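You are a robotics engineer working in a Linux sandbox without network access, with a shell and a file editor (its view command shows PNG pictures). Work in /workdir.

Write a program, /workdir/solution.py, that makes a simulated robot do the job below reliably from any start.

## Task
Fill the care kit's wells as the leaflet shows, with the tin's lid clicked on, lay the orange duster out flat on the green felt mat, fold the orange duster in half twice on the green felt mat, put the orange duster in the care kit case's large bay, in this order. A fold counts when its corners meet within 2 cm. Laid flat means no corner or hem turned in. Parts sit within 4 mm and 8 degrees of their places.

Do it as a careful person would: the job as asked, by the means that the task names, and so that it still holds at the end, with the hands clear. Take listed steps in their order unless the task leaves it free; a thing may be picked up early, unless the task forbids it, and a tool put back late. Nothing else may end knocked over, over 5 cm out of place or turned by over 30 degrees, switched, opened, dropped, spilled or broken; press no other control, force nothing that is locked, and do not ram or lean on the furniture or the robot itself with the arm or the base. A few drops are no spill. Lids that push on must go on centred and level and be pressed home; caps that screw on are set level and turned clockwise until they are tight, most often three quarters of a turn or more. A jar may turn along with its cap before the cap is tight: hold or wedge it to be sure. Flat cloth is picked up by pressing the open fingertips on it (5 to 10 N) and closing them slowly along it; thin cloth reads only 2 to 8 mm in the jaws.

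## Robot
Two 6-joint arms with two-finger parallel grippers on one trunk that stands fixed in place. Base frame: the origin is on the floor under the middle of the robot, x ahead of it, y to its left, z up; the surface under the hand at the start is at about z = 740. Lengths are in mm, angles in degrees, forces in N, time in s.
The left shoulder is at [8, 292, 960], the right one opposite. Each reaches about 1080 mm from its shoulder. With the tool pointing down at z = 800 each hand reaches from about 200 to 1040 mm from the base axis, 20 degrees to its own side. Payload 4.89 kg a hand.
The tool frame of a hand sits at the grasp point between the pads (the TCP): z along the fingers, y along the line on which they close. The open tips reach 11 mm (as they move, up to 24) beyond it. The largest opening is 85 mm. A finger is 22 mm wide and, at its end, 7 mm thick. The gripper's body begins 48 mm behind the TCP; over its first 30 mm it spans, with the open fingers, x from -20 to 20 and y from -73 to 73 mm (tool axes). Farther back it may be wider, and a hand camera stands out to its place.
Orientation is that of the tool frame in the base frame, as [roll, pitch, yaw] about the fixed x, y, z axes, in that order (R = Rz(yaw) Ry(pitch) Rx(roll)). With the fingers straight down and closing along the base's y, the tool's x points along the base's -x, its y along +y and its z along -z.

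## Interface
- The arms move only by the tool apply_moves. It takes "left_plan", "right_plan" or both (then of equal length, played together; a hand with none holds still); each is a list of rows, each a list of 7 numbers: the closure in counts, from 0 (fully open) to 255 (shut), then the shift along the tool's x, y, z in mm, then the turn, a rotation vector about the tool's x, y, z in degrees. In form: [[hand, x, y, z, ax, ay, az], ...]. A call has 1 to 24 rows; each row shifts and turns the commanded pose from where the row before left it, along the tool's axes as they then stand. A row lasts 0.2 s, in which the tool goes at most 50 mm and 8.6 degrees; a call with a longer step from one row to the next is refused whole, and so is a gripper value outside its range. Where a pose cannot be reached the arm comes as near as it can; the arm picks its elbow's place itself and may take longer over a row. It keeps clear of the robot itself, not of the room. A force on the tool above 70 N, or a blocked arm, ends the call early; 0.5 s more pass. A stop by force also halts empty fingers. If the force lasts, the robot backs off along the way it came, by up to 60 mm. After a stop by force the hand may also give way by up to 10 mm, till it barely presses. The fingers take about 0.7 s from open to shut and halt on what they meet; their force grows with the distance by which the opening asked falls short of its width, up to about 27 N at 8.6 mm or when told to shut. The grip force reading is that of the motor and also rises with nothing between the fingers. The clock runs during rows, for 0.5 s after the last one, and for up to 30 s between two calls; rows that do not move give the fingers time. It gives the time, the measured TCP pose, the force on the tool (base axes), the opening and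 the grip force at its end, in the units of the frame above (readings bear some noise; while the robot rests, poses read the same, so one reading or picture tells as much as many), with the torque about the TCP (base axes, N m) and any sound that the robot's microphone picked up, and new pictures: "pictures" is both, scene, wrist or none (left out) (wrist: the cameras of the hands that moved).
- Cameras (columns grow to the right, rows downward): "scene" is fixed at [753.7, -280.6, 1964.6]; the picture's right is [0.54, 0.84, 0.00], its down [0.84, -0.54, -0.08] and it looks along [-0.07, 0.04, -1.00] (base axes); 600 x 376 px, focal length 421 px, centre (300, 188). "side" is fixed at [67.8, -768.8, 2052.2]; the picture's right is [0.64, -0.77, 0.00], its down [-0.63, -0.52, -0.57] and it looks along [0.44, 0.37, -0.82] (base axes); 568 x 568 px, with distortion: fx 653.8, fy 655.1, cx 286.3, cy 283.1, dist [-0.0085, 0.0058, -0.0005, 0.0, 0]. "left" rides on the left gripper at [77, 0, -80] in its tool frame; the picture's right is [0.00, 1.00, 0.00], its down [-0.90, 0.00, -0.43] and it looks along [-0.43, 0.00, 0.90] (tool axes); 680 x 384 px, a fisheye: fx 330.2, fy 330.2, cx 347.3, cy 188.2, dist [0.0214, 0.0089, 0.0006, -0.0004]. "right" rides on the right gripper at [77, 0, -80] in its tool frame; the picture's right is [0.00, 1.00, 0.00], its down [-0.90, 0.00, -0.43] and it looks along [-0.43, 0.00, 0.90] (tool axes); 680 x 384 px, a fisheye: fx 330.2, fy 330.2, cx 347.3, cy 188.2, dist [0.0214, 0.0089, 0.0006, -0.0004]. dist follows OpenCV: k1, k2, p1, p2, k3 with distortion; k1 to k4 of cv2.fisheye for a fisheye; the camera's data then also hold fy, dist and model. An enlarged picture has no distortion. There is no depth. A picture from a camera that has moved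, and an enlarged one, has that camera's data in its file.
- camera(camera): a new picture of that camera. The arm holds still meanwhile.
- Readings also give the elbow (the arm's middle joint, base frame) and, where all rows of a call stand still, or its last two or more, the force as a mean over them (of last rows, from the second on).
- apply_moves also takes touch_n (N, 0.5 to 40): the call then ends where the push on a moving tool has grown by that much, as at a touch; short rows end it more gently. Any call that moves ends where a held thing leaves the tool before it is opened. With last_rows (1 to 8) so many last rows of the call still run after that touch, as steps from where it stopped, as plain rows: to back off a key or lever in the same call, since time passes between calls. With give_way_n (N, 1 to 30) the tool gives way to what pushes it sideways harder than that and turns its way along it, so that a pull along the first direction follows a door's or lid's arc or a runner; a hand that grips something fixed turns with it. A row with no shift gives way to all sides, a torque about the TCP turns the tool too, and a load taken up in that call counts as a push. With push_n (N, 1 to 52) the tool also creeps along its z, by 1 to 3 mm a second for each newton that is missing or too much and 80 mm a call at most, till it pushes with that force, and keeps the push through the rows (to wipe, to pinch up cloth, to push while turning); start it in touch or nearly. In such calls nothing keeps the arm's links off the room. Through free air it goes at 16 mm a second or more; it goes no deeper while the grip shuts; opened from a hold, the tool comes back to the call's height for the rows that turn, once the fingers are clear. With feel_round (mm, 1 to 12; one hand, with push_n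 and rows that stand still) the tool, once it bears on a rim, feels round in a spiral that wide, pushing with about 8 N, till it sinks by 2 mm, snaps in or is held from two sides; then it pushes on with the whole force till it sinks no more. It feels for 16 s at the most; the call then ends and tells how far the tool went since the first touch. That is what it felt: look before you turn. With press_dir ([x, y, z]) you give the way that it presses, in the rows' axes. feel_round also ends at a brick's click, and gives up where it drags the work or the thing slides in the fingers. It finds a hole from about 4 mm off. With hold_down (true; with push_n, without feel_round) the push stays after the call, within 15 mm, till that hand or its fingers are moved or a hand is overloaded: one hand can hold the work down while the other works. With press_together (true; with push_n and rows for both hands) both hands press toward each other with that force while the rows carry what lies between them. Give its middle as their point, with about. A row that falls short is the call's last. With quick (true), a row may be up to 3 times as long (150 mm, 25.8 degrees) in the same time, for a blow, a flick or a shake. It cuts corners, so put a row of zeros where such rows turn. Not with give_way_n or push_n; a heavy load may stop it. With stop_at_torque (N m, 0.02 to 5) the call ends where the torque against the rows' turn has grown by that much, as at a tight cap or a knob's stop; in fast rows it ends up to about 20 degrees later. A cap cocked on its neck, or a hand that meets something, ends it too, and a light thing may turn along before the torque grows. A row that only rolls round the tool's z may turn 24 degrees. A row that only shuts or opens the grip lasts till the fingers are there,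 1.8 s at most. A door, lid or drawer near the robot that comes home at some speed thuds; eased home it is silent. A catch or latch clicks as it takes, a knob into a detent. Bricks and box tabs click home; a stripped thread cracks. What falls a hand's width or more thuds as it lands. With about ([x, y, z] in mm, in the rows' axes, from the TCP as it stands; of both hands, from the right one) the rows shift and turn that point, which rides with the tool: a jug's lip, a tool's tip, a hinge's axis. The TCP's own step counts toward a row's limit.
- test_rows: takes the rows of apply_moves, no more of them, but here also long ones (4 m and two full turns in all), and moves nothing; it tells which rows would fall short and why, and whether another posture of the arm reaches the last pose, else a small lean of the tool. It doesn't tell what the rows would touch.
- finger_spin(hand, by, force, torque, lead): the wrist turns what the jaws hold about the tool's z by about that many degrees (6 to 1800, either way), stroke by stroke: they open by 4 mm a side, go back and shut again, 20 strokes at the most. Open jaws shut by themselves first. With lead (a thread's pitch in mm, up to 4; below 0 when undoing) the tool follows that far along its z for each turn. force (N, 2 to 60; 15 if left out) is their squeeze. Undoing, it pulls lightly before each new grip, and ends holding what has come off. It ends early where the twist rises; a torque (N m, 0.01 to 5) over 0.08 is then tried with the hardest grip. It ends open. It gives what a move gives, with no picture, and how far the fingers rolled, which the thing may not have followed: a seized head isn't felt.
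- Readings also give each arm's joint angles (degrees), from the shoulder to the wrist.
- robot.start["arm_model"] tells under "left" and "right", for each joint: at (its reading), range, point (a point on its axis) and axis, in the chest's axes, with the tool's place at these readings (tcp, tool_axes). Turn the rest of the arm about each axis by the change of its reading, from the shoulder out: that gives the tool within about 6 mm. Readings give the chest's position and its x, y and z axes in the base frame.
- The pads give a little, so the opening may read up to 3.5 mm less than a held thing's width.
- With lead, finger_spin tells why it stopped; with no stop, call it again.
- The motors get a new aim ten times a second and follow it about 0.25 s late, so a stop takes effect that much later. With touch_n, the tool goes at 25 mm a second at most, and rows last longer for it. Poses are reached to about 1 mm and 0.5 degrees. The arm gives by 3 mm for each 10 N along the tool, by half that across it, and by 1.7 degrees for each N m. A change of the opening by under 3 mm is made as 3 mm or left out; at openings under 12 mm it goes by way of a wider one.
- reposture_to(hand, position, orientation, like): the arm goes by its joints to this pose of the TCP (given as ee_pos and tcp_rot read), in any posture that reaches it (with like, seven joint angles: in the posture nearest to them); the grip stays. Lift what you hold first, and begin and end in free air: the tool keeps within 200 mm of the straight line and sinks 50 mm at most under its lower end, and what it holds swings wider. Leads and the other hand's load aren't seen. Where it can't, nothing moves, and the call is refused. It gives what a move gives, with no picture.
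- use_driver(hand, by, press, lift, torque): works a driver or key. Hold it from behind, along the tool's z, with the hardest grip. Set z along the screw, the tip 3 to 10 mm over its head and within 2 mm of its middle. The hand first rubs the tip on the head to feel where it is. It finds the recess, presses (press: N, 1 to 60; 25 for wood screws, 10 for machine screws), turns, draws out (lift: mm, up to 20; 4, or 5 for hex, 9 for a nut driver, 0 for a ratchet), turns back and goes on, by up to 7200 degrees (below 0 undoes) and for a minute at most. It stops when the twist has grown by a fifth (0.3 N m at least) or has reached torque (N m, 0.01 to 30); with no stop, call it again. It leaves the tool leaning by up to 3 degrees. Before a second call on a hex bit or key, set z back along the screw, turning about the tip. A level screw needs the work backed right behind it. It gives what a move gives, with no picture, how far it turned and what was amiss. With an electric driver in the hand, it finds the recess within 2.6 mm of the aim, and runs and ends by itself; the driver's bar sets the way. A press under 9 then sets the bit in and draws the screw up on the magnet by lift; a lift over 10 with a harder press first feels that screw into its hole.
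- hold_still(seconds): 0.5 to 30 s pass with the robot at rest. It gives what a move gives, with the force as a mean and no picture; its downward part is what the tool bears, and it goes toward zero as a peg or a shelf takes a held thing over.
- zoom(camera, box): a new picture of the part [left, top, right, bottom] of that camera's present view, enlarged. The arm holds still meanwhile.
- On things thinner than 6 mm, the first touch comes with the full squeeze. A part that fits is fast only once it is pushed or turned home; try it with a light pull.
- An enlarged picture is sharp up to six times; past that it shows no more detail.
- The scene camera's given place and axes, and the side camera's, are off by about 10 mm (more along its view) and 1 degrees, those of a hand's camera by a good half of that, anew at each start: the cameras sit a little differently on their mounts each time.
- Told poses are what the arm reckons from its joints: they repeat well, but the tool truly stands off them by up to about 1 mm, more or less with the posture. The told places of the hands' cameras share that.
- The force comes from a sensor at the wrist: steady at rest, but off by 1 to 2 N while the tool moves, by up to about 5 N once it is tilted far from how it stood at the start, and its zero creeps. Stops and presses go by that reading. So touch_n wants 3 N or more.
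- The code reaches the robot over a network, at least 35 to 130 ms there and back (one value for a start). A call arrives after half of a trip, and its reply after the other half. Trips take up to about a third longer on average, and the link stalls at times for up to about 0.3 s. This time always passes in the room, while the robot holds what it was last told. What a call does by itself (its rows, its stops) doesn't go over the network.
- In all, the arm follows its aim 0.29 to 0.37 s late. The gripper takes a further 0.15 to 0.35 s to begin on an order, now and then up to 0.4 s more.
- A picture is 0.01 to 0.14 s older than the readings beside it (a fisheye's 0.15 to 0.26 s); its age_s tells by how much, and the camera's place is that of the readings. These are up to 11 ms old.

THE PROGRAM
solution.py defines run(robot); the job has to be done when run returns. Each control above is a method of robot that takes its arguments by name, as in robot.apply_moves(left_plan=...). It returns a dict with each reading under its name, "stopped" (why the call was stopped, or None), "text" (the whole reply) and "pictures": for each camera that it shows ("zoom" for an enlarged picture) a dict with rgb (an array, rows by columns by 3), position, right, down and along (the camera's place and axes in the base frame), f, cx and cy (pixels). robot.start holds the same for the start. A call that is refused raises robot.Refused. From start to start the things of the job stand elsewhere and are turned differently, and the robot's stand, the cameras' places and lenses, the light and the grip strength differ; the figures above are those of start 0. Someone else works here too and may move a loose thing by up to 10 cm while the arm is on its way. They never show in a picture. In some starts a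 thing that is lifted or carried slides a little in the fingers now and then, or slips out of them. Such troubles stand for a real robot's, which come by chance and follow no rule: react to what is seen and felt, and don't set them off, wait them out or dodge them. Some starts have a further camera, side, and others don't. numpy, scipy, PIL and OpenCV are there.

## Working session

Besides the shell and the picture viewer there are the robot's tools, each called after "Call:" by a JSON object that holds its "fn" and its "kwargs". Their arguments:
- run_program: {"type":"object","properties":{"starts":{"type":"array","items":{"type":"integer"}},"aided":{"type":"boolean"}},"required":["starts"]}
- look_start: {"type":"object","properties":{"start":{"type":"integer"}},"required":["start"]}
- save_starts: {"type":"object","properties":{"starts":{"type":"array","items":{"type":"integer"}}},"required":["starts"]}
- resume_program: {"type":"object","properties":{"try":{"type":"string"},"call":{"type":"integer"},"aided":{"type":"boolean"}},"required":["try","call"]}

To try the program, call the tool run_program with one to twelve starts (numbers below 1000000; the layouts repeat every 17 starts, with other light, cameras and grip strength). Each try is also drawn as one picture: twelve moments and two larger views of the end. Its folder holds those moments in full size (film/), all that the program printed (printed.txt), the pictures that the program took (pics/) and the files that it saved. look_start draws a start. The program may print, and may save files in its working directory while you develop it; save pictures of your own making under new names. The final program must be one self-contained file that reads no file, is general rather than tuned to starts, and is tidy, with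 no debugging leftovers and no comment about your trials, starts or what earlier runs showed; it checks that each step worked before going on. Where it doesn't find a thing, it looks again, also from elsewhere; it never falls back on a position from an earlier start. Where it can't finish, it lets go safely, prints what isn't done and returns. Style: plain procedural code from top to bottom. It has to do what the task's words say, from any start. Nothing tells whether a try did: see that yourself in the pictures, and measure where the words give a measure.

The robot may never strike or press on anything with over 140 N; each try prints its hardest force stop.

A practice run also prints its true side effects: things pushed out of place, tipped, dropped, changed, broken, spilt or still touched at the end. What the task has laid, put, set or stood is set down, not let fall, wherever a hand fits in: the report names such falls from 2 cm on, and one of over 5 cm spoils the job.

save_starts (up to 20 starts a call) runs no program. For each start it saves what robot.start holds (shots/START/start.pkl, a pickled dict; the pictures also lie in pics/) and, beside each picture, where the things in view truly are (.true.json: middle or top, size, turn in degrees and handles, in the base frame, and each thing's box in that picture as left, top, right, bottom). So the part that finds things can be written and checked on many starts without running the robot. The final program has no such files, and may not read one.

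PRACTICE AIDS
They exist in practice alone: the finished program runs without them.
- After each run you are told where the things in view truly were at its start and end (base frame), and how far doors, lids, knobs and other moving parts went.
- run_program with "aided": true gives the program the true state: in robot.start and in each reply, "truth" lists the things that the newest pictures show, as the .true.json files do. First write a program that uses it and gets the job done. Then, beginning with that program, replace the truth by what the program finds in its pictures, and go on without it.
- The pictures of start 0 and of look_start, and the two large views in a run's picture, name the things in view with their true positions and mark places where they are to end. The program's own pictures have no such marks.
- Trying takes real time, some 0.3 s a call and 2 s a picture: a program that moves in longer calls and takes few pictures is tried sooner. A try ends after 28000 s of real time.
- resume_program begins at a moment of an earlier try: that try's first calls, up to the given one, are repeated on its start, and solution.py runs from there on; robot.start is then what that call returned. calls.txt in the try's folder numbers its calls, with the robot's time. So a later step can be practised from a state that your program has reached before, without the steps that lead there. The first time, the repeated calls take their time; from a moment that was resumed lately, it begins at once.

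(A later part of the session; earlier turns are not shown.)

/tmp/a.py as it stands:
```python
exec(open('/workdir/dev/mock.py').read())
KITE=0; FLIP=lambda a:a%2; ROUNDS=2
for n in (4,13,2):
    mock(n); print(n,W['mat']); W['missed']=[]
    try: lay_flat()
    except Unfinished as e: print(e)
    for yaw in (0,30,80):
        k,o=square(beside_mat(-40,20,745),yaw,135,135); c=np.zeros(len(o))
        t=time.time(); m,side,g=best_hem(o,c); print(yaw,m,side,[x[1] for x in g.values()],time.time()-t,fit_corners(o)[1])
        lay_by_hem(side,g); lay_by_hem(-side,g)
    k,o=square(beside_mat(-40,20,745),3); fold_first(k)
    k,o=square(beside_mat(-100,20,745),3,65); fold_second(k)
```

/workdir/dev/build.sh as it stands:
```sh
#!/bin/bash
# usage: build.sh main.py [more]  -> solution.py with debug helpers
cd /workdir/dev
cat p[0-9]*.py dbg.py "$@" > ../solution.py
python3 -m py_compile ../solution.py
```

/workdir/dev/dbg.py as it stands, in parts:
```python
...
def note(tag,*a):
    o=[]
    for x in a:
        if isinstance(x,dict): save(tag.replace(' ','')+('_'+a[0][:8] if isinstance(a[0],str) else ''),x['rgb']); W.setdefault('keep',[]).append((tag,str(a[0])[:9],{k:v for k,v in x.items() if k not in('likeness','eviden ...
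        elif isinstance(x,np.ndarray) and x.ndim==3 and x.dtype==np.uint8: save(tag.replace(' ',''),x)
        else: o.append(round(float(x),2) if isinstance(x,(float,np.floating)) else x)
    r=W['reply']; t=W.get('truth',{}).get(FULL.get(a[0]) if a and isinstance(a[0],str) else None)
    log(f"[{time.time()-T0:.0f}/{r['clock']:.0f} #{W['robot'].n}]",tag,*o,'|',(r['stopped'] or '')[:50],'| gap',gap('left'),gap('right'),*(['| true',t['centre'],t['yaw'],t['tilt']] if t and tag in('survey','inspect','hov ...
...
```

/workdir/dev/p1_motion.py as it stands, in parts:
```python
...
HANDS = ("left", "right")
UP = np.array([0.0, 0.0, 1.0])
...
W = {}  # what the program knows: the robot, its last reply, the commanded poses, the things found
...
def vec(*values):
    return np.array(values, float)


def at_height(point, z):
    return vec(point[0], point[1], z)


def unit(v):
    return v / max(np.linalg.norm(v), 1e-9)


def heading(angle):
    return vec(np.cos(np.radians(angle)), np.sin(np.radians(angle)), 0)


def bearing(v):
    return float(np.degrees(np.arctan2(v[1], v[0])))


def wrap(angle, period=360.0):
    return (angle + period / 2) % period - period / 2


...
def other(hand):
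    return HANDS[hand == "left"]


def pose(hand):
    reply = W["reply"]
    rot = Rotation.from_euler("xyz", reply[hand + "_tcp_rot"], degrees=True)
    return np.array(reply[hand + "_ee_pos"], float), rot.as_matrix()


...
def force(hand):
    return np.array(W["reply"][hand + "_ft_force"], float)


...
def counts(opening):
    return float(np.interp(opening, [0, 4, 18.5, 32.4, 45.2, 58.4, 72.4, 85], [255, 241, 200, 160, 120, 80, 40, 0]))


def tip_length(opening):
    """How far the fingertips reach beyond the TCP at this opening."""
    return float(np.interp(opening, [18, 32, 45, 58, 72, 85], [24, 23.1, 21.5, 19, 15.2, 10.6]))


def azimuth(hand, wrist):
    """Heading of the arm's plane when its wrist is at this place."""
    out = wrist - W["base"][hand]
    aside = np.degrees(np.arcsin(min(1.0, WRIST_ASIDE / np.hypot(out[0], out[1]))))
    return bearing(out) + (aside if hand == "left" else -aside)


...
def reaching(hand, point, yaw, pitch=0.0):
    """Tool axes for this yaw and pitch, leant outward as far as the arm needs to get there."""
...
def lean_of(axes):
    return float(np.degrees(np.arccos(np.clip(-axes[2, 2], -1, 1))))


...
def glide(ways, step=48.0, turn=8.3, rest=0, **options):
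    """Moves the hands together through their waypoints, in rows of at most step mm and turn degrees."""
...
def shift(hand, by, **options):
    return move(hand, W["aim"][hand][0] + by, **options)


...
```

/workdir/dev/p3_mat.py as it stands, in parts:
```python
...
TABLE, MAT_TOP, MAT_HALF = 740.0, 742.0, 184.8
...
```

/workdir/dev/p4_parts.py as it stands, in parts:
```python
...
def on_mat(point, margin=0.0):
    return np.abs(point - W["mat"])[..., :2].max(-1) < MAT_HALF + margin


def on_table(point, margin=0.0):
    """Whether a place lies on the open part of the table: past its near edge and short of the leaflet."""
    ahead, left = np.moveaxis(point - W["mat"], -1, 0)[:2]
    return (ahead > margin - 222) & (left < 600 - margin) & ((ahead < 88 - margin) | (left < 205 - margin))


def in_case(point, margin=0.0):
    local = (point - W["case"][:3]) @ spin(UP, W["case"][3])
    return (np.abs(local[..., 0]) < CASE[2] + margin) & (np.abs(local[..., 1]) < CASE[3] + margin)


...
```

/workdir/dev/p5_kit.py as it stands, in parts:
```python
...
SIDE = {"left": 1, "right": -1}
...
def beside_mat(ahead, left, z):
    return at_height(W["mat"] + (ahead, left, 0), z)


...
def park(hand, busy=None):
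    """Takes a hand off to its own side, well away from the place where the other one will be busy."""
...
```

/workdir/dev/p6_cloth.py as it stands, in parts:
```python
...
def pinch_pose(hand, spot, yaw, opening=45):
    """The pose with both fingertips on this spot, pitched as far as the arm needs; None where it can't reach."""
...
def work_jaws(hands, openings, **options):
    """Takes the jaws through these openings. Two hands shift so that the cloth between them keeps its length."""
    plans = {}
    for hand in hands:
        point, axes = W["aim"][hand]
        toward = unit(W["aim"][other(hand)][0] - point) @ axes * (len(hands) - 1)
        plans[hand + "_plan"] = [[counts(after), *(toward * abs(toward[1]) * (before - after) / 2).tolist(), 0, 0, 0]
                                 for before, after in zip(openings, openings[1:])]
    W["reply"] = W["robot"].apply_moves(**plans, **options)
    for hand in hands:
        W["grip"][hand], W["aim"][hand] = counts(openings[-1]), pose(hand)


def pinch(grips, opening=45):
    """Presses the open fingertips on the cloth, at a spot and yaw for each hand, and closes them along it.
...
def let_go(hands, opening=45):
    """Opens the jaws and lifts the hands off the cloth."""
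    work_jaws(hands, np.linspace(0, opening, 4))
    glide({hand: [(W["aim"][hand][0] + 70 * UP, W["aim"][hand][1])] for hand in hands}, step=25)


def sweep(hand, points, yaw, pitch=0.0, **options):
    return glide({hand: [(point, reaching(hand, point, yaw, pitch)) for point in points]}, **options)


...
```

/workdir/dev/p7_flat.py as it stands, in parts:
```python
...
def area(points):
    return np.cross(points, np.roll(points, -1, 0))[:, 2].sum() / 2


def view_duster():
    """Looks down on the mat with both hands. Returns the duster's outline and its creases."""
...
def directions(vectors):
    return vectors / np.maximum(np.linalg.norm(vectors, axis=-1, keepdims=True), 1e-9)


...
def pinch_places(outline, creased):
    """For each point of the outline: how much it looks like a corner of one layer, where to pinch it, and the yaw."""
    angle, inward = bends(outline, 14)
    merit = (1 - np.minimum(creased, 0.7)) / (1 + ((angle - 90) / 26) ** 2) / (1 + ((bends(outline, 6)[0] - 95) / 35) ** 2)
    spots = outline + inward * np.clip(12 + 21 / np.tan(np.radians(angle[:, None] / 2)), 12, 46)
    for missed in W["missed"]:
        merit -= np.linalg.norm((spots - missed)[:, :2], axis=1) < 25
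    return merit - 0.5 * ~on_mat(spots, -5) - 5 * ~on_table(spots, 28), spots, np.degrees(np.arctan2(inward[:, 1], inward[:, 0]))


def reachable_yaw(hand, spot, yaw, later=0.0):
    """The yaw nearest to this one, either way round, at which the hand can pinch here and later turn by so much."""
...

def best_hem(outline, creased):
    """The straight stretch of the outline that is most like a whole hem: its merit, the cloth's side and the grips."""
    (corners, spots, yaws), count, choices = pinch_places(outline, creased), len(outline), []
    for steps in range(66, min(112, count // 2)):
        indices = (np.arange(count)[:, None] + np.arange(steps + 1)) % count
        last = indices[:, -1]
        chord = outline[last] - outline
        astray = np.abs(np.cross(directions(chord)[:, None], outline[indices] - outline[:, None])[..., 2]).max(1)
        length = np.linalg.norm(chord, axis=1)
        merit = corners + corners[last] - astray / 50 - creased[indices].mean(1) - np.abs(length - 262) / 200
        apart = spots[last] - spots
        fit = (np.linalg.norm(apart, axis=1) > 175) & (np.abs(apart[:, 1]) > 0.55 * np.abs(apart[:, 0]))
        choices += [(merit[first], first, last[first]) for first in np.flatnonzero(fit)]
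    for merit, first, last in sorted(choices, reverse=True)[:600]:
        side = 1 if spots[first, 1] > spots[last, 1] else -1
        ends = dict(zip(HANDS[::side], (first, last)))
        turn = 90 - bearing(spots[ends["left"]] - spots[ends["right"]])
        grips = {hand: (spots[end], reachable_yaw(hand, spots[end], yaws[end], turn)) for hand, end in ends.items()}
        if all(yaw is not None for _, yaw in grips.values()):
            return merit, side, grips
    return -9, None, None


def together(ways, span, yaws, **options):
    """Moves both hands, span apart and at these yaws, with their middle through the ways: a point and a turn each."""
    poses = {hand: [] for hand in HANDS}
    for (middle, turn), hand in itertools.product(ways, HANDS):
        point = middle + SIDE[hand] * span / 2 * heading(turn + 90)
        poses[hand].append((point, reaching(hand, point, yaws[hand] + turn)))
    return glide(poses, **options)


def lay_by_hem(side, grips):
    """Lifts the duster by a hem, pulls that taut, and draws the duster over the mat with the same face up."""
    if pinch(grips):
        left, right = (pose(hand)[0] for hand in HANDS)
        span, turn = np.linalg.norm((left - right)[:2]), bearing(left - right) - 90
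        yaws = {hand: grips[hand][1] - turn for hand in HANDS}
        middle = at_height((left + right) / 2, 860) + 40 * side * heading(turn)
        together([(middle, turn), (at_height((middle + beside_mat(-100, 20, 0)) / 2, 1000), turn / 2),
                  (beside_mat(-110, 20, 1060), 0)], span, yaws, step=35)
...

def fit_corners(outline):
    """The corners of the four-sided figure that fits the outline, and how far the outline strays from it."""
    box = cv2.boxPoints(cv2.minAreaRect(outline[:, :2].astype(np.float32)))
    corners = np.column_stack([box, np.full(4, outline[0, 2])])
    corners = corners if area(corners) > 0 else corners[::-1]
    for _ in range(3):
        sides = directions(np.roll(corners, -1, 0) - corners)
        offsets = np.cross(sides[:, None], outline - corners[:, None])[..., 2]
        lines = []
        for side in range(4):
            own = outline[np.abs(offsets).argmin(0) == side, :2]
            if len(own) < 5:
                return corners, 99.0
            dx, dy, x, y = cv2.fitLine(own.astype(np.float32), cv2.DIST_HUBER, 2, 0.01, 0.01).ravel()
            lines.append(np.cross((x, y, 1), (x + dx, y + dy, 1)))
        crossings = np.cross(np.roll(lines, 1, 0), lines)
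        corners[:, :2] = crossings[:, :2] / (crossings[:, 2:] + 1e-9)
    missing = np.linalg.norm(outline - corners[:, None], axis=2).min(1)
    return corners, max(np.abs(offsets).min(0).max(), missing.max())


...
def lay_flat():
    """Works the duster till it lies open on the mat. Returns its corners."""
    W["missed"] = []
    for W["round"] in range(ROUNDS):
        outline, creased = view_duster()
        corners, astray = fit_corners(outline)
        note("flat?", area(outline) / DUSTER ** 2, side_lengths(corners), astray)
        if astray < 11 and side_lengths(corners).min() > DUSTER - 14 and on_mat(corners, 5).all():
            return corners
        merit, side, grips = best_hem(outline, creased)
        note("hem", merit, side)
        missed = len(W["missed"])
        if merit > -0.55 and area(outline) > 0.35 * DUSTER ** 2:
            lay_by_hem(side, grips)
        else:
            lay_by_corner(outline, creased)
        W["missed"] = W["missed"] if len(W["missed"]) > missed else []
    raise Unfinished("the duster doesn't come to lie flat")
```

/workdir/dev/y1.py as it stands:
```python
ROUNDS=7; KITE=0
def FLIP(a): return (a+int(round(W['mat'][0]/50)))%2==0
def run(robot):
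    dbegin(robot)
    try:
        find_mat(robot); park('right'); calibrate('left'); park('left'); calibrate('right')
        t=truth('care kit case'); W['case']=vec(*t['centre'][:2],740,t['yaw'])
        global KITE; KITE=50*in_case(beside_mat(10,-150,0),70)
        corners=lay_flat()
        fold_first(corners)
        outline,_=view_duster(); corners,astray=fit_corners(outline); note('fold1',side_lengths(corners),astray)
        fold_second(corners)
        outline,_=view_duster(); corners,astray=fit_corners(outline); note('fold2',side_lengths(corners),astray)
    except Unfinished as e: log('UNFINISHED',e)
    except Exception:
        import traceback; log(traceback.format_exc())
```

View /workdir/pics/a.png

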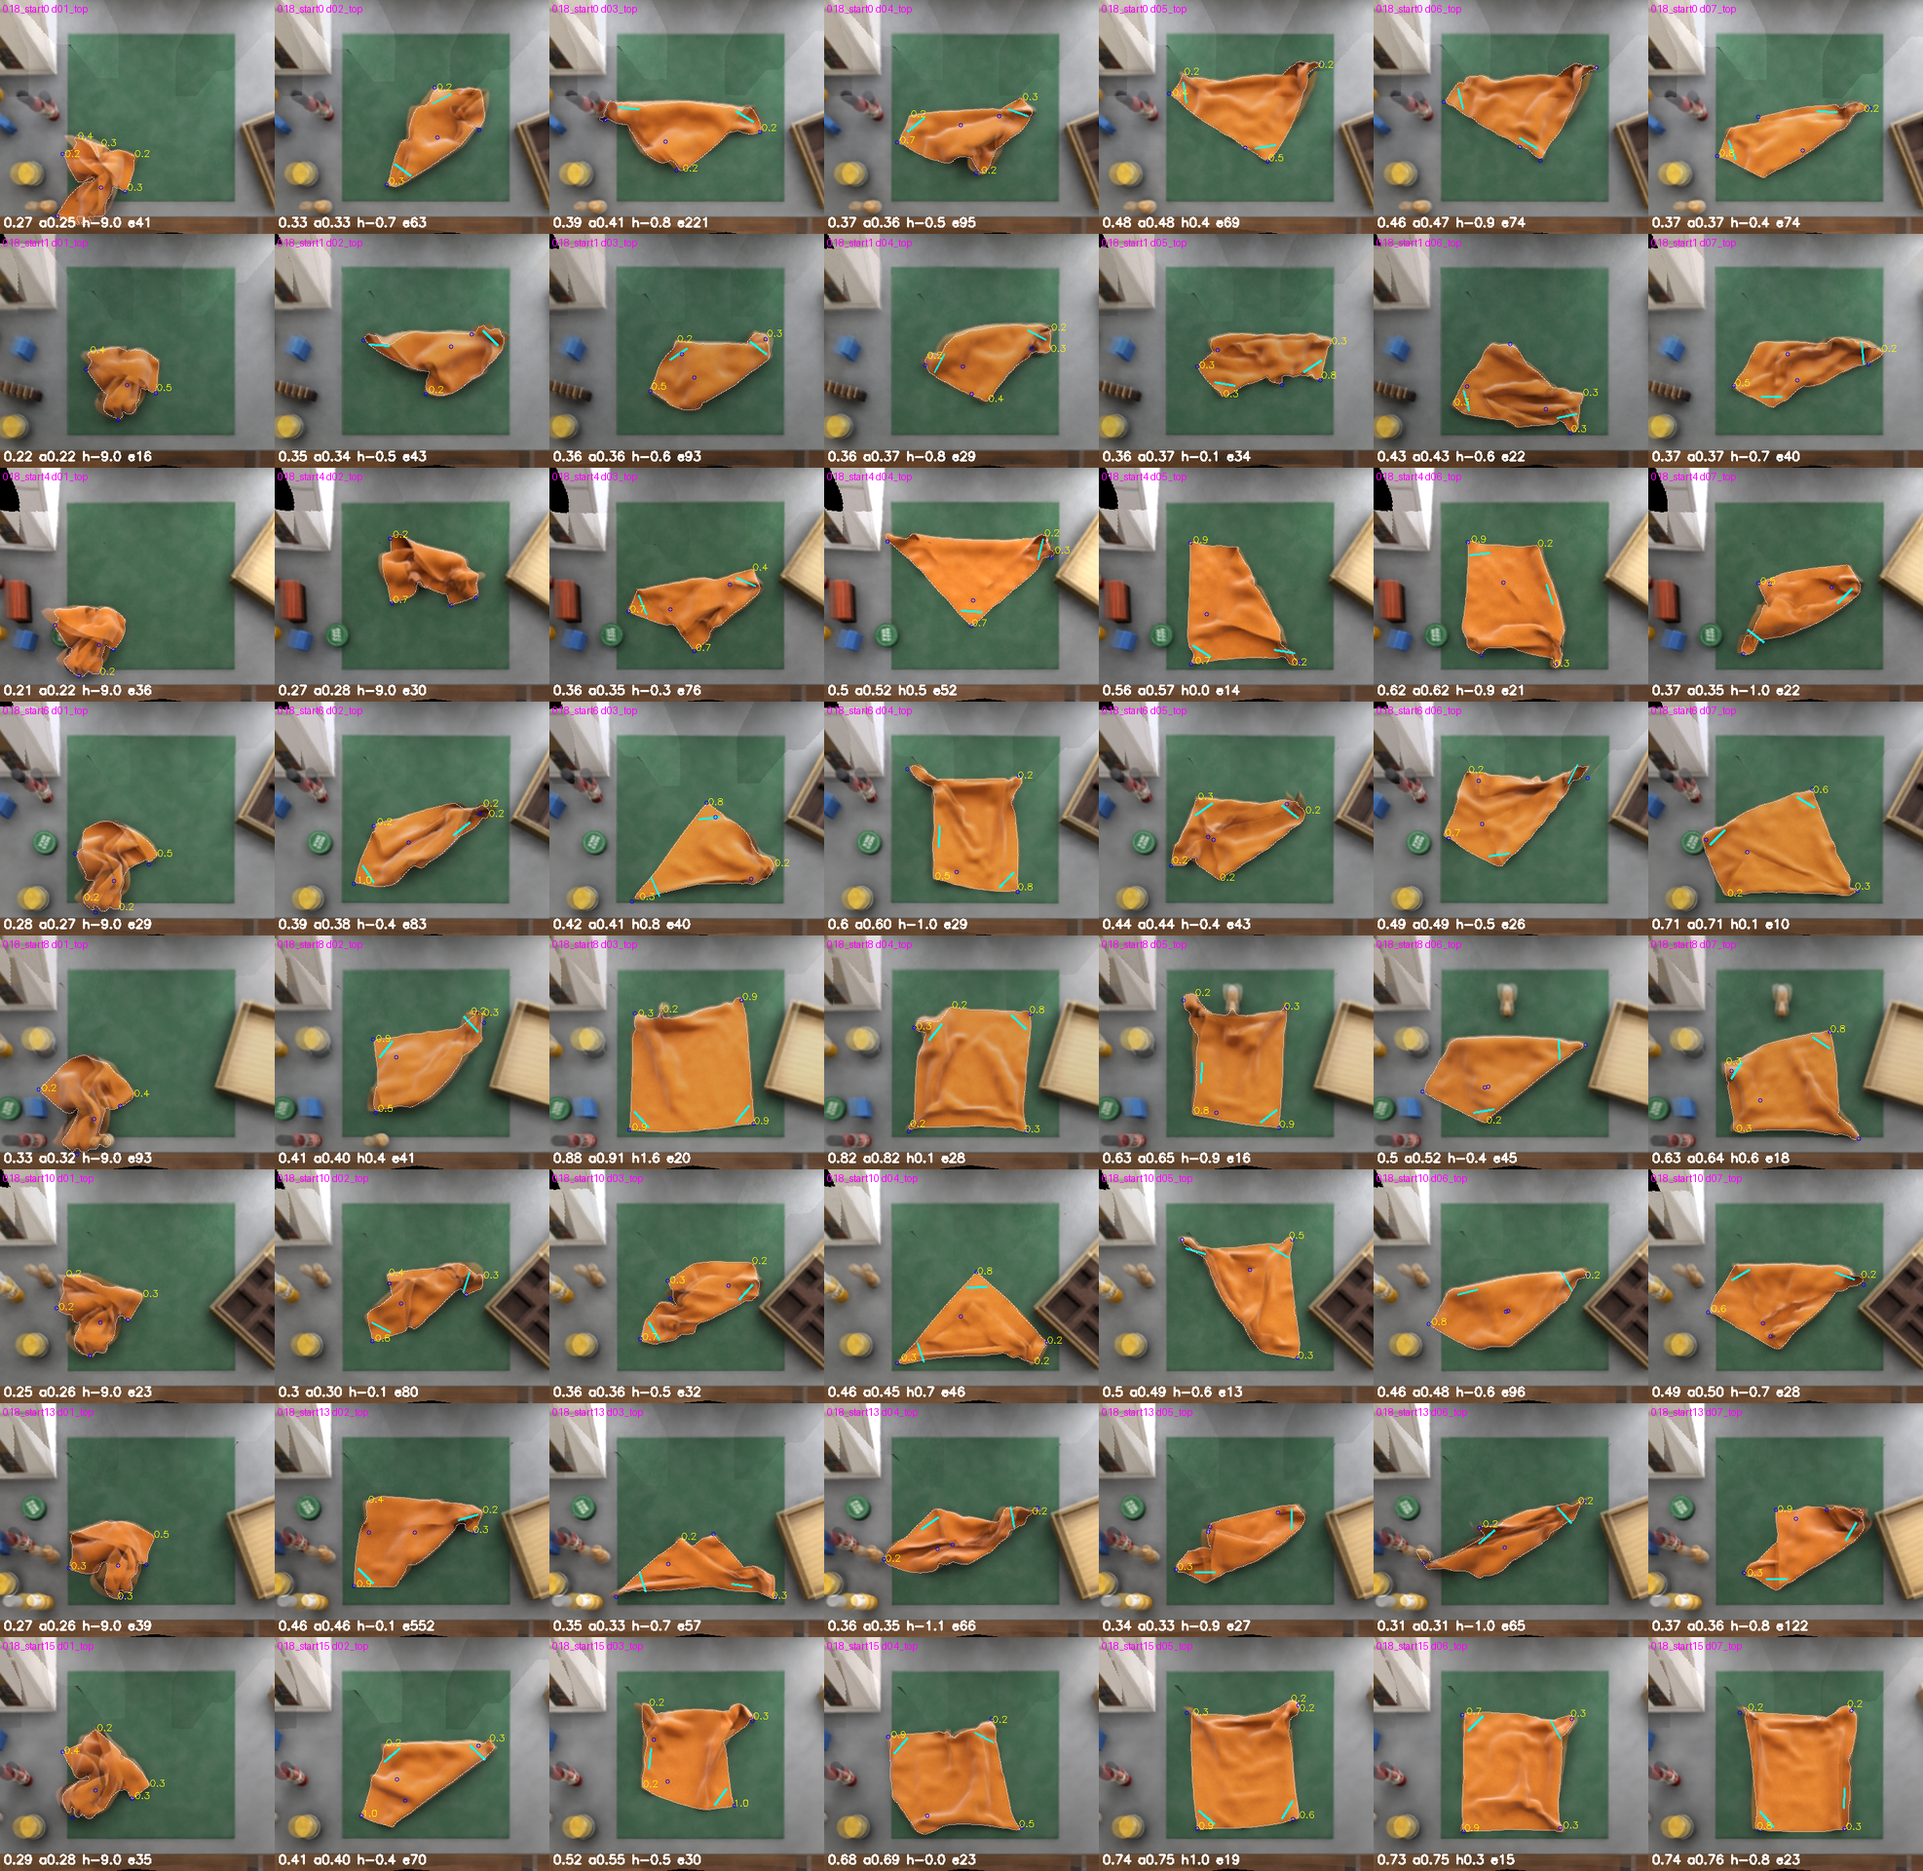

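```bash
cd /workdir; python3 - <<'E'
s=open('dev/p6_cloth.py').read()
s=s.replace('''        toward = unit(W["aim"][other(hand)][0] - point) @ axes * (len(hands) - 1)
''','''        apart = W["aim"][other(hand)][0] - point
        share = np.clip((np.linalg.norm(apart) - 122) / 45, 0, 1) if openings[0] else 1
        toward = unit(apart) @ axes * (len(hands) - 1) * share ** 0.5
''')
open('dev/p6_cloth.py','w').write(s)
s=open('dev/p7_flat.py').read()
a=s.index('def best_hem'); b=s.index('def fit_corners')
s=s[:a]+'''def best_hem(outline, creased):
    """The straight stretch of the outline that is most like a whole hem: its merit, the cloth's side and the grips."""
    corners, count, choices = pinch_places(outline, creased)[0], len(outline), []
    for steps in range(68, min(104, count // 2)):
        indices = (np.arange(count)[:, None] + np.arange(steps + 1)) % count
        chord = outline[indices[:, -1]] - outline
        astray = np.abs(np.cross(directions(chord)[:, None], outline[indices] - outline[:, None])[..., 2]).max(1)
        ends = outline[indices[:, [11, -12]]]
        along = ends[:, 1] - ends[:, 0]
        spots = ends + 9 * np.cross(UP, directions(along))[:, None]
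        merit = (corners + corners[indices[:, -1]] - astray / 50 - creased[indices].mean(1) + hindrance(spots).sum(1)
                 - np.abs(np.linalg.norm(chord, axis=1) - 262) / 200)
        fit = (np.linalg.norm(along, axis=1) > 138) & (np.abs(along[:, 1]) > 0.55 * np.abs(along[:, 0]))
        choices += [(merit[first], spots[first]) for first in np.flatnonzero(fit)]
    for merit, spots in sorted(choices, key=lambda choice: -choice[0])[:600]:
        side = 1 if spots[0, 1] > spots[1, 1] else -1
        yaw = bearing(side * (spots[0] - spots[1])) - 90
        grips = {hand: (spot, yaw) for hand, spot in zip(HANDS, spots[::side])}
        if all(pinch_pose(hand, *grips[hand]) for hand in HANDS):
            return merit, side, grips
    return -9, None, None


def together(ways, span, **options):
    """Moves both hands, span apart, with their middle through the ways: a point and a yaw each."""
    poses = {hand: [] for hand in HANDS}
    for (middle, yaw), hand in itertools.product(ways, HANDS):
        point = middle + SIDE[hand] * span / 2 * heading(yaw + 90)
        poses[hand].append((point, reaching(hand, point, yaw)))
    return glide(poses, **options)


def over_mat(*ways):
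    return [(beside_mat(ahead, 20, z), 0) for ahead, z in ways]


def touch_down(hands, depth=24):
    for hand in hands:
        shift(hand, -depth * UP, step=4, touch_n=4)


def lay_by_hem(side, grips):
    """Lifts the duster by a hem, pulls that taut, and draws the duster over the mat with the same face up."""
    if not pinch(grips):
        W["missed"] += [spot for spot, _ in grips.values()]
        return let_go(HANDS)
    left, right = (pose(hand)[0] for hand in HANDS)
    span, yaw = np.linalg.norm((left - right)[:2]), grips["left"][1]
    middle = at_height((left + right) / 2, 860) + 40 * side * heading(yaw)
    together([(middle, yaw), (at_height((middle + beside_mat(-100, 20, 0)) / 2, 1000), yaw / 2), *over_mat((-110, 1060))], span, step=35)
    glide({hand: [(W["aim"][hand][0] + SIDE[hand] * vec(0, 345 - span, 0) / 2, W["aim"][hand][1])] for hand in HANDS},
          step=4, touch_n=3.5)
    taut = np.linalg.norm(pose("left")[0] - pose("right")[0]) - 5
    note("stretch", side, span, taut)
    together(over_mat((-265, 1060), (-265, 880)), taut)
    if side < 0:
        together(over_mat((-265, 830), (-190, 795), (70, 785), (90, 774)), taut, step=35)
        touch_down(HANDS, 14)
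        work_jaws(HANDS, np.linspace(0, 64, 7), push_n=4)
        glide({hand: [(W["aim"][hand][0] + 70 * UP, W["aim"][hand][1])] for hand in HANDS}, step=25)
    else:
        together(over_mat((-200, 870), (100, 880), (170, 960), (180, 1040)), taut, step=35, rest=2)
        note("far hang")
        together(over_mat((-50, 810), (-200, 785), (-280, 770)), taut, step=35)
        let_go(HANDS)
        draw_back(view_duster()[0])


def draw_back(outline):
    """Presses on the duster's two far corners and slides it in over the table's edge, which smooths its near hem."""
    ways = {}
    for hand in HANDS:
        outward = heading(45 * SIDE[hand])
        spot = outline[np.argmax(outline @ outward)] - 32 * outward
        ways[hand] = (spot, at_height(beside_mat(95, 0, 0) * (1, 0, 0) + spot * (0, 1, 0), MAT_TOP))
    if ways["left"][0][1] - ways["right"][0][1] < 130:
        return
    travel = vec(W["mat"][0] + 98 - max(spot[0] for spot, _ in ways.values()), 0, 0)
    poses = {}
    for hand, (spot, _) in ways.items():
        W["grip"][hand] = counts(12)
        axes = reaching(hand, at_height(spot + travel, 770), 0)
        point = at_height(spot, MAT_TOP + 2 + 11 * np.sin(np.radians(lean_of(axes)))) - tip_length(12) * axes[:, 2]
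        poses[hand] = [(point + up * UP, axes) for up in (90, 12)]
    glide(poses)
    touch_down(HANDS)
    glide({hand: [(W["aim"][hand][0] + travel, W["aim"][hand][1])] for hand in HANDS}, step=12, push_n=4)
    note("drawn back", travel, force("left"), force("right"))
    glide({hand: [(W["aim"][hand][0] + 70 * UP, W["aim"][hand][1])] for hand in HANDS}, step=25)


def lay_by_corner(outline, creased):
    """Lifts the duster by its likeliest corner, so that it falls out of its folds, and draws it over the mat."""
    merits, spots, yaws = pinch_places(outline, creased)
    for index, hand in itertools.product(np.argsort(-merits - hindrance(spots)), HANDS[::-1]):
        spot, yaw = spots[index], reachable_yaw(hand, spots[index], yaws[index])
        if yaw is not None:
            break
    note("corner", hand, merits[index])
    park(other(hand), spot)
    if pinch({hand: (spot, yaw)}):
        inward = heading(yaws[index])
        sweep(hand, [at_height(spot + 30 * inward, 880), at_height(spot + 40 * inward, 1110)], yaw, step=35)
        course = -48 + FLIP(W["round"]) * 180 + wrap(yaw - yaws[index] + 180)
        course = azimuth(hand, W["mat"]) + np.clip(wrap(course - azimuth(hand, W["mat"])), -140, 140)
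        sweep(hand, [beside_mat(-265, KITE + 195, 1110)], course, rest=2)
        sweep(hand, [beside_mat(*way) for way in ((-265, KITE + 195, 830), (-190, KITE + 125, 795), (45, KITE - 110, 785), (55, KITE - 120, 770))], course, step=35)
        note("drawn", FLIP(W["round"]))
    else:
        W["missed"].append(spot)
    let_go([hand])


'''+s[b:]
s=s.replace('''    for missed in W["missed"]:
        merit -= np.linalg.norm((spots - missed)[:, :2], axis=1) < 25
    return merit - 0.5 * ~on_mat(spots, -5) - 5 * ~on_table(spots, 28), spots, np.degrees(np.arctan2(inward[:, 1], inward[:, 0]))
''','''    return merit, spots, np.degrees(np.arctan2(inward[:, 1], inward[:, 0]))


def hindrance(spots):
    """What speaks against pinching at these spots: the mat's edge, the table's, the case, or a miss there before."""
    missed = sum(np.linalg.norm((spots - miss)[..., :2], axis=-1) < 25 for miss in W["missed"])
    return -0.3 * ~on_mat(spots, -5) - 5 * ~on_table(spots, 24) - 5 * in_case(spots, 35) - missed
''')
s=s.replace("merit > -0.55 and area(outline) > 0.35","merit > -0.5 and area(outline) > 0.37")
open('dev/p7_flat.py','w').write(s)
E
sed -i "s/in_case(beside_mat(10,-150,0),70)/in_case(beside_mat(55,-120,0),70)/; s/ROUNDS=7/ROUNDS=6/" dev/y1.py
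python3 /tmp/a.py 2>&1 | sort | uniq -c | sort -rn | head -20; dev/build.sh y1.py
```

```text
      3 the duster doesn't come to lie flat
      2 REACH left [ 26. 150.  21.] -1
      2 REACH left [ 26. 150.  17.] -1
      2 REACH left [ 26. 150.  13.] -1
      1 80 1.9199999999999993 -1 [-10.000000000000028, -10.000000000000028] 0.04093766212463379 0.0005268084569924514
      1 80 1.919999999999999 -1 [-10.000000000000028, -10.000000000000028] 0.03889775276184082 0.0005964543485890593
      1 80 1.6199999999999992 1 [-10.000000000000028, -10.000000000000028] 0.06165194511413574 0.00042624087779328493
      1 4 [ 869.5 -178.7  742. ]
      1 30 1.9199999999999997 -1 [30.000000000000014, 30.000000000000014] 0.04368329048156738 0.00023815238540947733
      1 30 1.9199999999999997 -1 [30.000000000000014, 30.000000000000014] 0.0429692268371582 0.00027378873262735317
      1 30 1.9199999999999997 -1 [30.000000000000014, 30.000000000000014] 0.040650129318237305 0.000252139112313293
      1 2 [ 719.8 -129.2  742. ]
      1 13 [869.6 -29.2 742. ]
      1 0 1.92 1 [0.0, 0.0] 0.039910316467285156 2.9512626685668977e-05
      1 0 1.92 1 [0.0, 0.0] 0.039229393005371094 2.9683393675692018e-05
      1 0 1.92 1 [0.0, 0.0] 0.0391387939453125 2.1692399399809715e-05
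```

Call:
{"fn": "run_program", "kwargs": {"starts": [0,1,4,6,10,13,15,7], "aided": true}}

```text
start 0: the program ran to its end; ended at 223 s after 112 calls; force stops 0; side effects: kit cloth is still touched; picture: runs/019_start0/film.png
truly, at the start (base frame, mm): care kit case middle [669.0, -566.0, 753.0], turned -158.0 degrees; beeswax tin middle [591.0, 77.0, 755.0], turned -142.0 degrees; buffing brush middle [717.0, 266.0, 755.0], turned 78.0 degrees; leather oil bottle middle [770.0, 163.0, 778.0], turned 174.0 degrees; leather dye bottle middle [726.0, 36.0, 774.0], turned 170.0 degrees; wool dauber middle [523.0, 41.0, 766.0], turned -99.0 degrees; edge slicker middle [587.0, 217.0, 754.0], turned 8.0 degrees; suede eraser middle [699.0, 134.0, 757.0], turned -40.0 degrees; beeswax tin lid middle [600.0, 359.0, 744.0], turned -20.0 degrees; orange duster middle [583.0, -67.0, 758.0], its own corners [[502.0, 25.0, 749.0], [565.0, -72.0, 744.0], [556.0, -124.0, 743.0], [638.0, 12.0, 742.0]], 27% lying open; green felt mat top [720.0, -180.0, 742.0], turned -90.0 degrees; care kit case's large bay top [698.0, -639.0, 746.0], turned -158.0 degrees; kit leaflet middle [909.0, 240.0, 873.0], turned -90.0 degrees
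truly, at the end (base frame, mm): care kit case middle [669.0, -566.0, 753.0], turned -158.0 degrees; beeswax tin middle [591.0, 77.0, 755.0], turned -142.0 degrees; buffing brush middle [717.0, 266.0, 755.0], turned 78.0 degrees; leather oil bottle middle [770.0, 163.0, 778.0], turned 174.0 degrees; leather dye bottle middle [726.0, 36.0, 774.0], turned 170.0 degrees; wool dauber middle [523.0, 41.0, 766.0], turned -99.0 degrees; edge slicker middle [587.0, 217.0, 754.0], turned 8.0 degrees; suede eraser middle [699.0, 134.0, 757.0], turned -40.0 degrees; beeswax tin lid middle [600.0, 359.0, 744.0], turned -20.0 degrees; orange duster middle [765.0, -107.0, 758.0], its own corners [[735.0, -66.0, 752.0], [743.0, 26.0, 744.0], [601.0, -147.0, 743.0], [821.0, -280.0, 757.0]], 61% lying open; green felt mat top [720.0, -180.0, 742.0], turned -90.0 degrees; care kit case's large bay top [698.0, -639.0, 746.0], turned -158.0 degrees; kit leaflet middle [909.0, 240.0, 873.0], turned -90.0 degrees

start 1: the program ran to its end; ended at 65 s after 40 calls; force stops 0; side effects: kit cloth on the floor; picture: runs/019_start1/film.png
truly, at the start (base frame, mm): care kit case middle [504.0, -375.0, 753.0], turned -80.0 degrees; beeswax tin middle [352.0, 307.0, 755.0], turned 73.0 degrees; buffing brush middle [552.0, 398.0, 755.0], turned 89.0 degrees; leather oil bottle middle [423.0, 470.0, 778.0], turned 130.0 degrees; leather dye bottle middle [456.0, 396.0, 774.0], turned 175.0 degrees; wool dauber middle [551.0, 510.0, 766.0], turned 27.0 degrees; edge slicker middle [428.0, 300.0, 754.0], turned -105.0 degrees; suede eraser middle [517.0, 286.0, 757.0], turned -114.0 degrees; beeswax tin lid middle [389.0, 397.0, 744.0], turned -103.0 degrees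; orange duster middle [450.0, 80.0, 762.0], its own corners [[369.0, 92.0, 751.0], [445.0, 73.0, 742.0], [427.0, 10.0, 743.0], [480.0, 162.0, 743.0]], 22% lying open; green felt mat top [520.0, 20.0, 742.0], turned -90.0 degrees; care kit case's large bay top [581.0, -361.0, 746.0], turned -80.0 degrees; kit leaflet middle [709.0, 440.0, 873.0], turned -90.0 degrees
truly, at the end (base frame, mm): care kit case middle [504.0, -375.0, 753.0], turned -80.0 degrees; beeswax tin middle [352.0, 307.0, 755.0], turned 73.0 degrees; buffing brush middle [552.0, 398.0, 755.0], turned 89.0 degrees; leather oil bottle middle [423.0, 470.0, 778.0], turned 130.0 degrees; leather dye bottle middle [456.0, 396.0, 774.0], turned 175.0 degrees; wool dauber middle [551.0, 510.0, 766.0], turned 27.0 degrees; edge slicker middle [428.0, 300.0, 754.0], turned -105.0 degrees; suede eraser middle [517.0, 286.0, 757.0], turned -114.0 degrees; beeswax tin lid middle [389.0, 397.0, 744.0], turned -103.0 degrees; orange duster middle [297.0, 152.0, 9.0], its own corners [[358.0, 14.0, 1.0], [362.0, 77.0, 1.0], [311.0, 181.0, 0.0], [200.0, 88.0, 6.0]], 42% lying open; green felt mat top [520.0, 20.0, 742.0], turned -90.0 degrees; care kit case's large bay top [581.0, -361.0, 746.0], turned -80.0 degrees

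start 4: the program ran to its end; ended at 230 s after 115 calls; force stops 0; side effects: none; picture: runs/019_start4/film.png
truly, at the start (base frame, mm): care kit case middle [861.0, -544.0, 754.0], turned -34.0 degrees; beeswax tin middle [845.0, 374.0, 755.0], turned 59.0 degrees; buffing brush middle [828.0, 99.0, 755.0], turned 3.0 degrees; leather oil bottle middle [765.0, 154.0, 778.0], turned 20.0 degrees; leather dye bottle middle [876.0, 154.0, 774.0], turned 122.0 degrees; wool dauber middle [672.0, 220.0, 766.0], turned 26.0 degrees; edge slicker middle [881.0, 244.0, 754.0], turned 7.0 degrees; suede eraser middle [745.0, 81.0, 757.0], turned -107.0 degrees; beeswax tin lid middle [759.0, 12.0, 746.0], turned -176.0 degrees; orange duster middle [750.0, -48.0, 762.0], its own corners [[671.0, -22.0, 752.0], [739.0, -65.0, 743.0], [728.0, -96.0, 743.0], [782.0, 31.0, 749.0]], 21% lying open; green felt mat top [870.0, -180.0, 742.0], turned -90.0 degrees; care kit case's large bay top [905.0, -479.0, 748.0], turned -34.0 degrees
truly, at the end (base frame, mm): care kit case middle [861.0, -544.0, 754.0], turned -34.0 degrees; beeswax tin middle [845.0, 374.0, 755.0], turned 59.0 degrees; buffing brush middle [828.0, 99.0, 755.0], turned 3.0 degrees; leather oil bottle middle [765.0, 154.0, 778.0], turned 20.0 degrees; leather dye bottle middle [876.0, 154.0, 774.0], turned 122.0 degrees; wool dauber middle [672.0, 220.0, 766.0], turned 26.0 degrees; edge slicker middle [881.0, 244.0, 754.0], turned 7.0 degrees; suede eraser middle [745.0, 81.0, 757.0], turned -107.0 degrees; beeswax tin lid middle [751.0, -1.0, 746.0], turned -167.0 degrees; orange duster middle [857.0, -177.0, 746.0], its own corners [[847.0, -59.0, 746.0], [959.0, -254.0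, 743.0], [760.0, -310.0, 743.0], [722.0, -85.0, 758.0]], 76% lying open; green felt mat top [870.0, -180.0, 742.0], turned -90.0 degrees; care kit case's large bay top [905.0, -479.0, 748.0], turned -34.0 degrees; kit leaflet middle [1052.0, 235.0, 873.0], turned -94.0 degrees

start 6: the program ran to its end; ended at 277 s after 147 calls; force stops 0; side effects: none; picture: runs/019_start6/film.png
truly, at the start (base frame, mm): care kit case middle [666.0, -409.0, 753.0], turned 151.0 degrees; beeswax tin middle [493.0, 214.0, 755.0], turned -152.0 degrees; buffing brush middle [574.0, 486.0, 755.0], turned -136.0 degrees; leather oil bottle middle [526.0, 390.0, 778.0], turned 140.0 degrees; leather dye bottle middle [719.0, 200.0, 774.0], turned -83.0 degrees; wool dauber middle [680.0, 492.0, 766.0], turned 30.0 degrees; edge slicker middle [624.0, 395.0, 754.0], turned 4.0 degrees; suede eraser middle [689.0, 282.0, 757.0], turned 60.0 degrees; beeswax tin lid middle [616.0, 201.0, 744.0], turned 155.0 degrees; orange duster middle [554.0, 57.0, 760.0], its own corners [[465.0, 90.0, 750.0], [535.0, 50.0, 743.0], [570.0, -26.0, 755.0], [595.0, 135.0, 743.0]], 28% lying open; green felt mat top [670.0, -30.0, 742.0], turned -90.0 degrees; care kit case's large bay top [629.0, -478.0, 746.0], turned 151.0 degrees; kit leaflet middle [857.0, 382.0, 873.0], turned -90.0 degrees
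truly, at the end (base frame, mm): care kit case middle [666.0, -409.0, 753.0], turned 151.0 degrees; beeswax tin middle [493.0, 214.0, 755.0], turned -152.0 degrees; buffing brush middle [574.0, 486.0, 755.0], turned -136.0 degrees; leather oil bottle middle [526.0, 390.0, 778.0], turned 140.0 degrees; leather dye bottle middle [719.0, 200.0, 774.0], turned -83.0 degrees; wool dauber middle [680.0, 492.0, 766.0], turned 30.0 degrees; edge slicker middle [624.0, 395.0, 754.0], turned 4.0 degrees; suede eraser middle [689.0, 282.0, 757.0], turned 60.0 degrees; beeswax tin lid middle [616.0, 201.0, 744.0], turned 155.0 degrees; orange duster middle [648.0, -16.0, 744.0], its own corners [[512.0, 117.0, 743.0], [513.0, -148.0, 748.0], [786.0, -148.0, 743.0], [788.0, 115.0, 743.0]], 97% lying open; green felt mat top [670.0, -30.0, 742.0], turned -90.0 degrees; care kit case's large bay top [629.0, -478.0, 746.0], turned 151.0 degrees; kit leaflet middle [857.0, 382.0, 873.0], turned -90.0 degrees

start 10: the program ran to its end; ended at 248 s after 104 calls; force stops 0; side effects: none; picture: runs/019_start10/film.png
truly, at the start (base frame, mm): care kit case middle [774.0, -441.0, 754.0], turned -133.0 degrees; beeswax tin middle [638.0, 117.0, 755.0], turned -140.0 degrees; buffing brush middle [638.0, 256.0, 755.0], turned -159.0 degrees; leather oil bottle middle [751.0, 167.0, 778.0], turned -119.0 degrees; leather dye bottle middle [588.0, 321.0, 774.0], turned 49.0 degrees; wool dauber middle [782.0, 95.0, 766.0], turned 107.0 degrees; edge slicker middle [774.0, 376.0, 754.0], turned 168.0 degrees; suede eraser middle [781.0, 250.0, 757.0], turned -100.0 degrees; beeswax tin lid middle [663.0, 368.0, 744.0], turned 63.0 degrees; orange duster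 middle [706.0, -17.0, 761.0], its own corners [[618.0, 4.0, 760.0], [690.0, -18.0, 743.0], [696.0, -79.0, 743.0], [722.0, 78.0, 741.0]], 25% lying open; green felt mat top [770.0, -130.0, 742.0], turned -90.0 degrees; care kit case's large bay top [831.0, -494.0, 747.0], turned -133.0 degrees
truly, at the end (base frame, mm): care kit case middle [774.0, -441.0, 754.0], turned -133.0 degrees; beeswax tin middle [638.0, 117.0, 755.0], turned -140.0 degrees; buffing brush middle [638.0, 256.0, 755.0], turned -159.0 degrees; leather oil bottle middle [751.0, 167.0, 778.0], turned -119.0 degrees; leather dye bottle middle [588.0, 321.0, 774.0], turned 49.0 degrees; wool dauber middle [782.0, 95.0, 766.0], turned 107.0 degrees; edge slicker middle [774.0, 376.0, 754.0], turned 168.0 degrees; suede eraser middle [781.0, 250.0, 757.0], turned -100.0 degrees; beeswax tin lid middle [663.0, 368.0, 744.0], turned 63.0 degrees; orange duster middle [771.0, -88.0, 747.0], its own corners [[850.0, -209.0, 743.0], [793.0, 4.0, 745.0], [663.0, 11.0, 743.0], [627.0, -176.0, 752.0]], 62% lying open; green felt mat top [770.0, -130.0, 742.0], turned -90.0 degrees; care kit case's large bay top [831.0, -494.0, 747.0], turned -133.0 degrees; kit leaflet middle [956.0, 290.0, 873.0], turned -90.0 degrees

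start 13: the program ran to its end; ended at 273 s after 138 calls; force stops 0; side effects: none; picture: runs/019_start13/film.png
truly, at the start (base frame, mm): care kit case middle [843.0, -383.0, 754.0], turned 20.0 degrees; beeswax tin middle [727.0, 279.0, 755.0], turned 151.0 degrees; buffing brush middle [857.0, 396.0, 755.0], turned 149.0 degrees; leather oil bottle middle [690.0, 203.0, 778.0], turned -13.0 degrees; leather dye bottle middle [815.0, 241.0, 774.0], turned 90.0 degrees; wool dauber middle [790.0, 185.0, 766.0], turned -78.0 degrees; edge slicker middle [906.0, 493.0, 754.0], turned -60.0 degrees; suede eraser middle [814.0, 291.0, 757.0], turned 92.0 degrees; beeswax tin lid middle [898.0, 227.0, 744.0], turned 34.0 degrees; orange duster middle [783.0, 46.0, 762.0], its own corners [[700.0, 33.0, 757.0], [771.0, 43.0, 743.0], [772.0, -19.0, 752.0], [765.0, 151.0, 743.0]], 27% lying open; green felt mat top [870.0, -30.0, 742.0], turned -90.0 degrees; care kit case's large bay top [815.0, -309.0, 748.0], turned 20.0 degrees
truly, at the end (base frame, mm): care kit case middle [843.0, -383.0, 754.0], turned 20.0 degrees; beeswax tin middle [727.0, 279.0, 755.0], turned 151.0 degrees; buffing brush middle [857.0, 396.0, 755.0], turned 149.0 degrees; leather oil bottle middle [690.0, 203.0, 778.0], turned -13.0 degrees; leather dye bottle middle [815.0, 241.0, 774.0], turned 90.0 degrees; wool dauber middle [790.0, 185.0, 766.0], turned -78.0 degrees; edge slicker middle [906.0, 493.0, 754.0], turned -60.0 degrees; suede eraser middle [814.0, 291.0, 757.0], turned 92.0 degrees; beeswax tin lid middle [898.0, 227.0, 744.0], turned 34.0 degrees; orange duster middle [837.0, 4.0, 745.0], its own corners [[696.0, 43.0, 743.0], [696.0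, -103.0, 747.0], [966.0, -119.0, 743.0], [926.0, 85.0, 752.0]], 71% lying open; green felt mat top [870.0, -30.0, 742.0], turned -90.0 degrees; care kit case's large bay top [815.0, -309.0, 748.0], turned 20.0 degrees; kit leaflet middle [1059.0, 390.0, 873.0], turned -90.0 degrees

start 15: the program ran to its end; ended at 283 s after 148 calls; force stops 0; side effects: none; picture: runs/019_start15/film.png
truly, at the start (base frame, mm): care kit case middle [698.0, -498.0, 753.0], turned 117.0 degrees; beeswax tin middle [508.0, 172.0, 755.0], turned -174.0 degrees; buffing brush middle [660.0, 405.0, 755.0], turned 83.0 degrees; leather oil bottle middle [520.0, 404.0, 778.0], turned -174.0 degrees; leather dye bottle middle [614.0, 195.0, 774.0], turned 48.0 degrees; wool dauber middle [530.0, 262.0, 766.0], turned 85.0 degrees; edge slicker middle [603.0, 313.0, 754.0], turned 149.0 degrees; suede eraser middle [699.0, 251.0, 757.0], turned -108.0 degrees; beeswax tin lid middle [516.0, 339.0, 744.0], turned 100.0 degrees; orange duster middle [606.0, 31.0, 761.0], its own corners [[530.0, 92.0, 761.0], [591.0, 42.0, 745.0], [572.0, -38.0, 747.0], [675.0, 114.0, 745.0]], 29% lying open; green felt mat top [670.0, -80.0, 742.0], turned -90.0 degrees; care kit case's large bay top [628.0, -534.0, 746.0], turned 117.0 degrees; kit leaflet middle [859.0, 340.0, 873.0], turned -90.0 degrees
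truly, at the end (base frame, mm): care kit case middle [698.0, -498.0, 753.0], turned 117.0 degrees; beeswax tin middle [508.0, 172.0, 755.0], turned -174.0 degrees; buffing brush middle [660.0, 405.0, 755.0], turned 83.0 degrees; leather oil bottle middle [520.0, 404.0, 778.0], turned -174.0 degrees; leather dye bottle middle [614.0, 195.0, 774.0], turned 48.0 degrees; wool dauber middle [530.0, 262.0, 766.0], turned 85.0 degrees; edge slicker middle [603.0, 313.0, 754.0], turned 149.0 degrees; suede eraser middle [699.0, 251.0, 757.0], turned -108.0 degrees; beeswax tin lid middle [516.0, 339.0, 744.0], turned 100.0 degrees; orange duster middle [650.0, -58.0, 744.0], its own corners [[791.0, 64.0, 747.0], [521.0, 72.0, 748.0], [509.0, -179.0, 743.0], [782.0, -179.0, 746.0]], 91% lying open; green felt mat top [670.0, -80.0, 742.0], turned -90.0 degrees; care kit case's large bay top [628.0, -534.0, 746.0], turned 117.0 degrees; kit leaflet middle [859.0, 340.0, 873.0], turned -90.0 degrees

start 7: the program ran to its end; ended at 216 s after 102 calls; force stops 0; side effects: none; picture: runs/019_start7/film.png
truly, at the start (base frame, mm): care kit case middle [873.0, -459.0, 753.0], turned -56.0 degrees; beeswax tin middle [855.0, 333.0, 755.0], turned -39.0 degrees; buffing brush middle [642.0, 441.0, 755.0], turned 74.0 degrees; leather oil bottle middle [829.0, 223.0, 778.0], turned 40.0 degrees; leather dye bottle middle [736.0, 230.0, 774.0], turned 35.0 degrees; wool dauber middle [752.0, 136.0, 766.0], turned 29.0 degrees; edge slicker middle [736.0, 422.0, 754.0], turned -33.0 degrees; suede eraser middle [686.0, 307.0, 757.0], turned -82.0 degrees; beeswax tin lid middle [842.0, 144.0, 744.0], turned 59.0 degrees; orange duster middle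 [746.0, 65.0, 762.0], its own corners [[712.0, 165.0, 746.0], [741.0, 62.0, 742.0], [703.0, -4.0, 743.0], [739.0, 162.0, 789.0]], 25% lying open; green felt mat top [820.0, -80.0, 742.0], turned -90.0 degrees; care kit case's large bay top [938.0, -415.0, 746.0], turned -56.0 degrees; kit leaflet middle [1009.0, 340.0, 873.0], turned -90.0 degrees
truly, at the end (base frame, mm): care kit case middle [873.0, -459.0, 753.0], turned -56.0 degrees; beeswax tin middle [855.0, 333.0, 755.0], turned -39.0 degrees; buffing brush middle [642.0, 441.0, 755.0], turned 74.0 degrees; leather oil bottle middle [829.0, 223.0, 778.0], turned 40.0 degrees; leather dye bottle middle [736.0, 230.0, 774.0], turned 35.0 degrees; wool dauber middle [752.0, 136.0, 766.0], turned 29.0 degrees; edge slicker middle [736.0, 422.0, 754.0], turned -33.0 degrees; suede eraser middle [686.0, 307.0, 757.0], turned -82.0 degrees; beeswax tin lid middle [842.0, 144.0, 744.0], turned 59.0 degrees; orange duster middle [790.0, -71.0, 746.0], its own corners [[931.0, 43.0, 745.0], [891.0, -135.0, 769.0], [666.0, -195.0, 757.0], [667.0, 67.0, 744.0]], 81% lying open; green felt mat top [820.0, -80.0, 742.0], turned -90.0 degrees; care kit case's large bay top [938.0, -415.0, 746.0], turned -56.0 degrees; kit leaflet middle [1009.0, 340.0, 873.0], turned -90.0 degrees
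```

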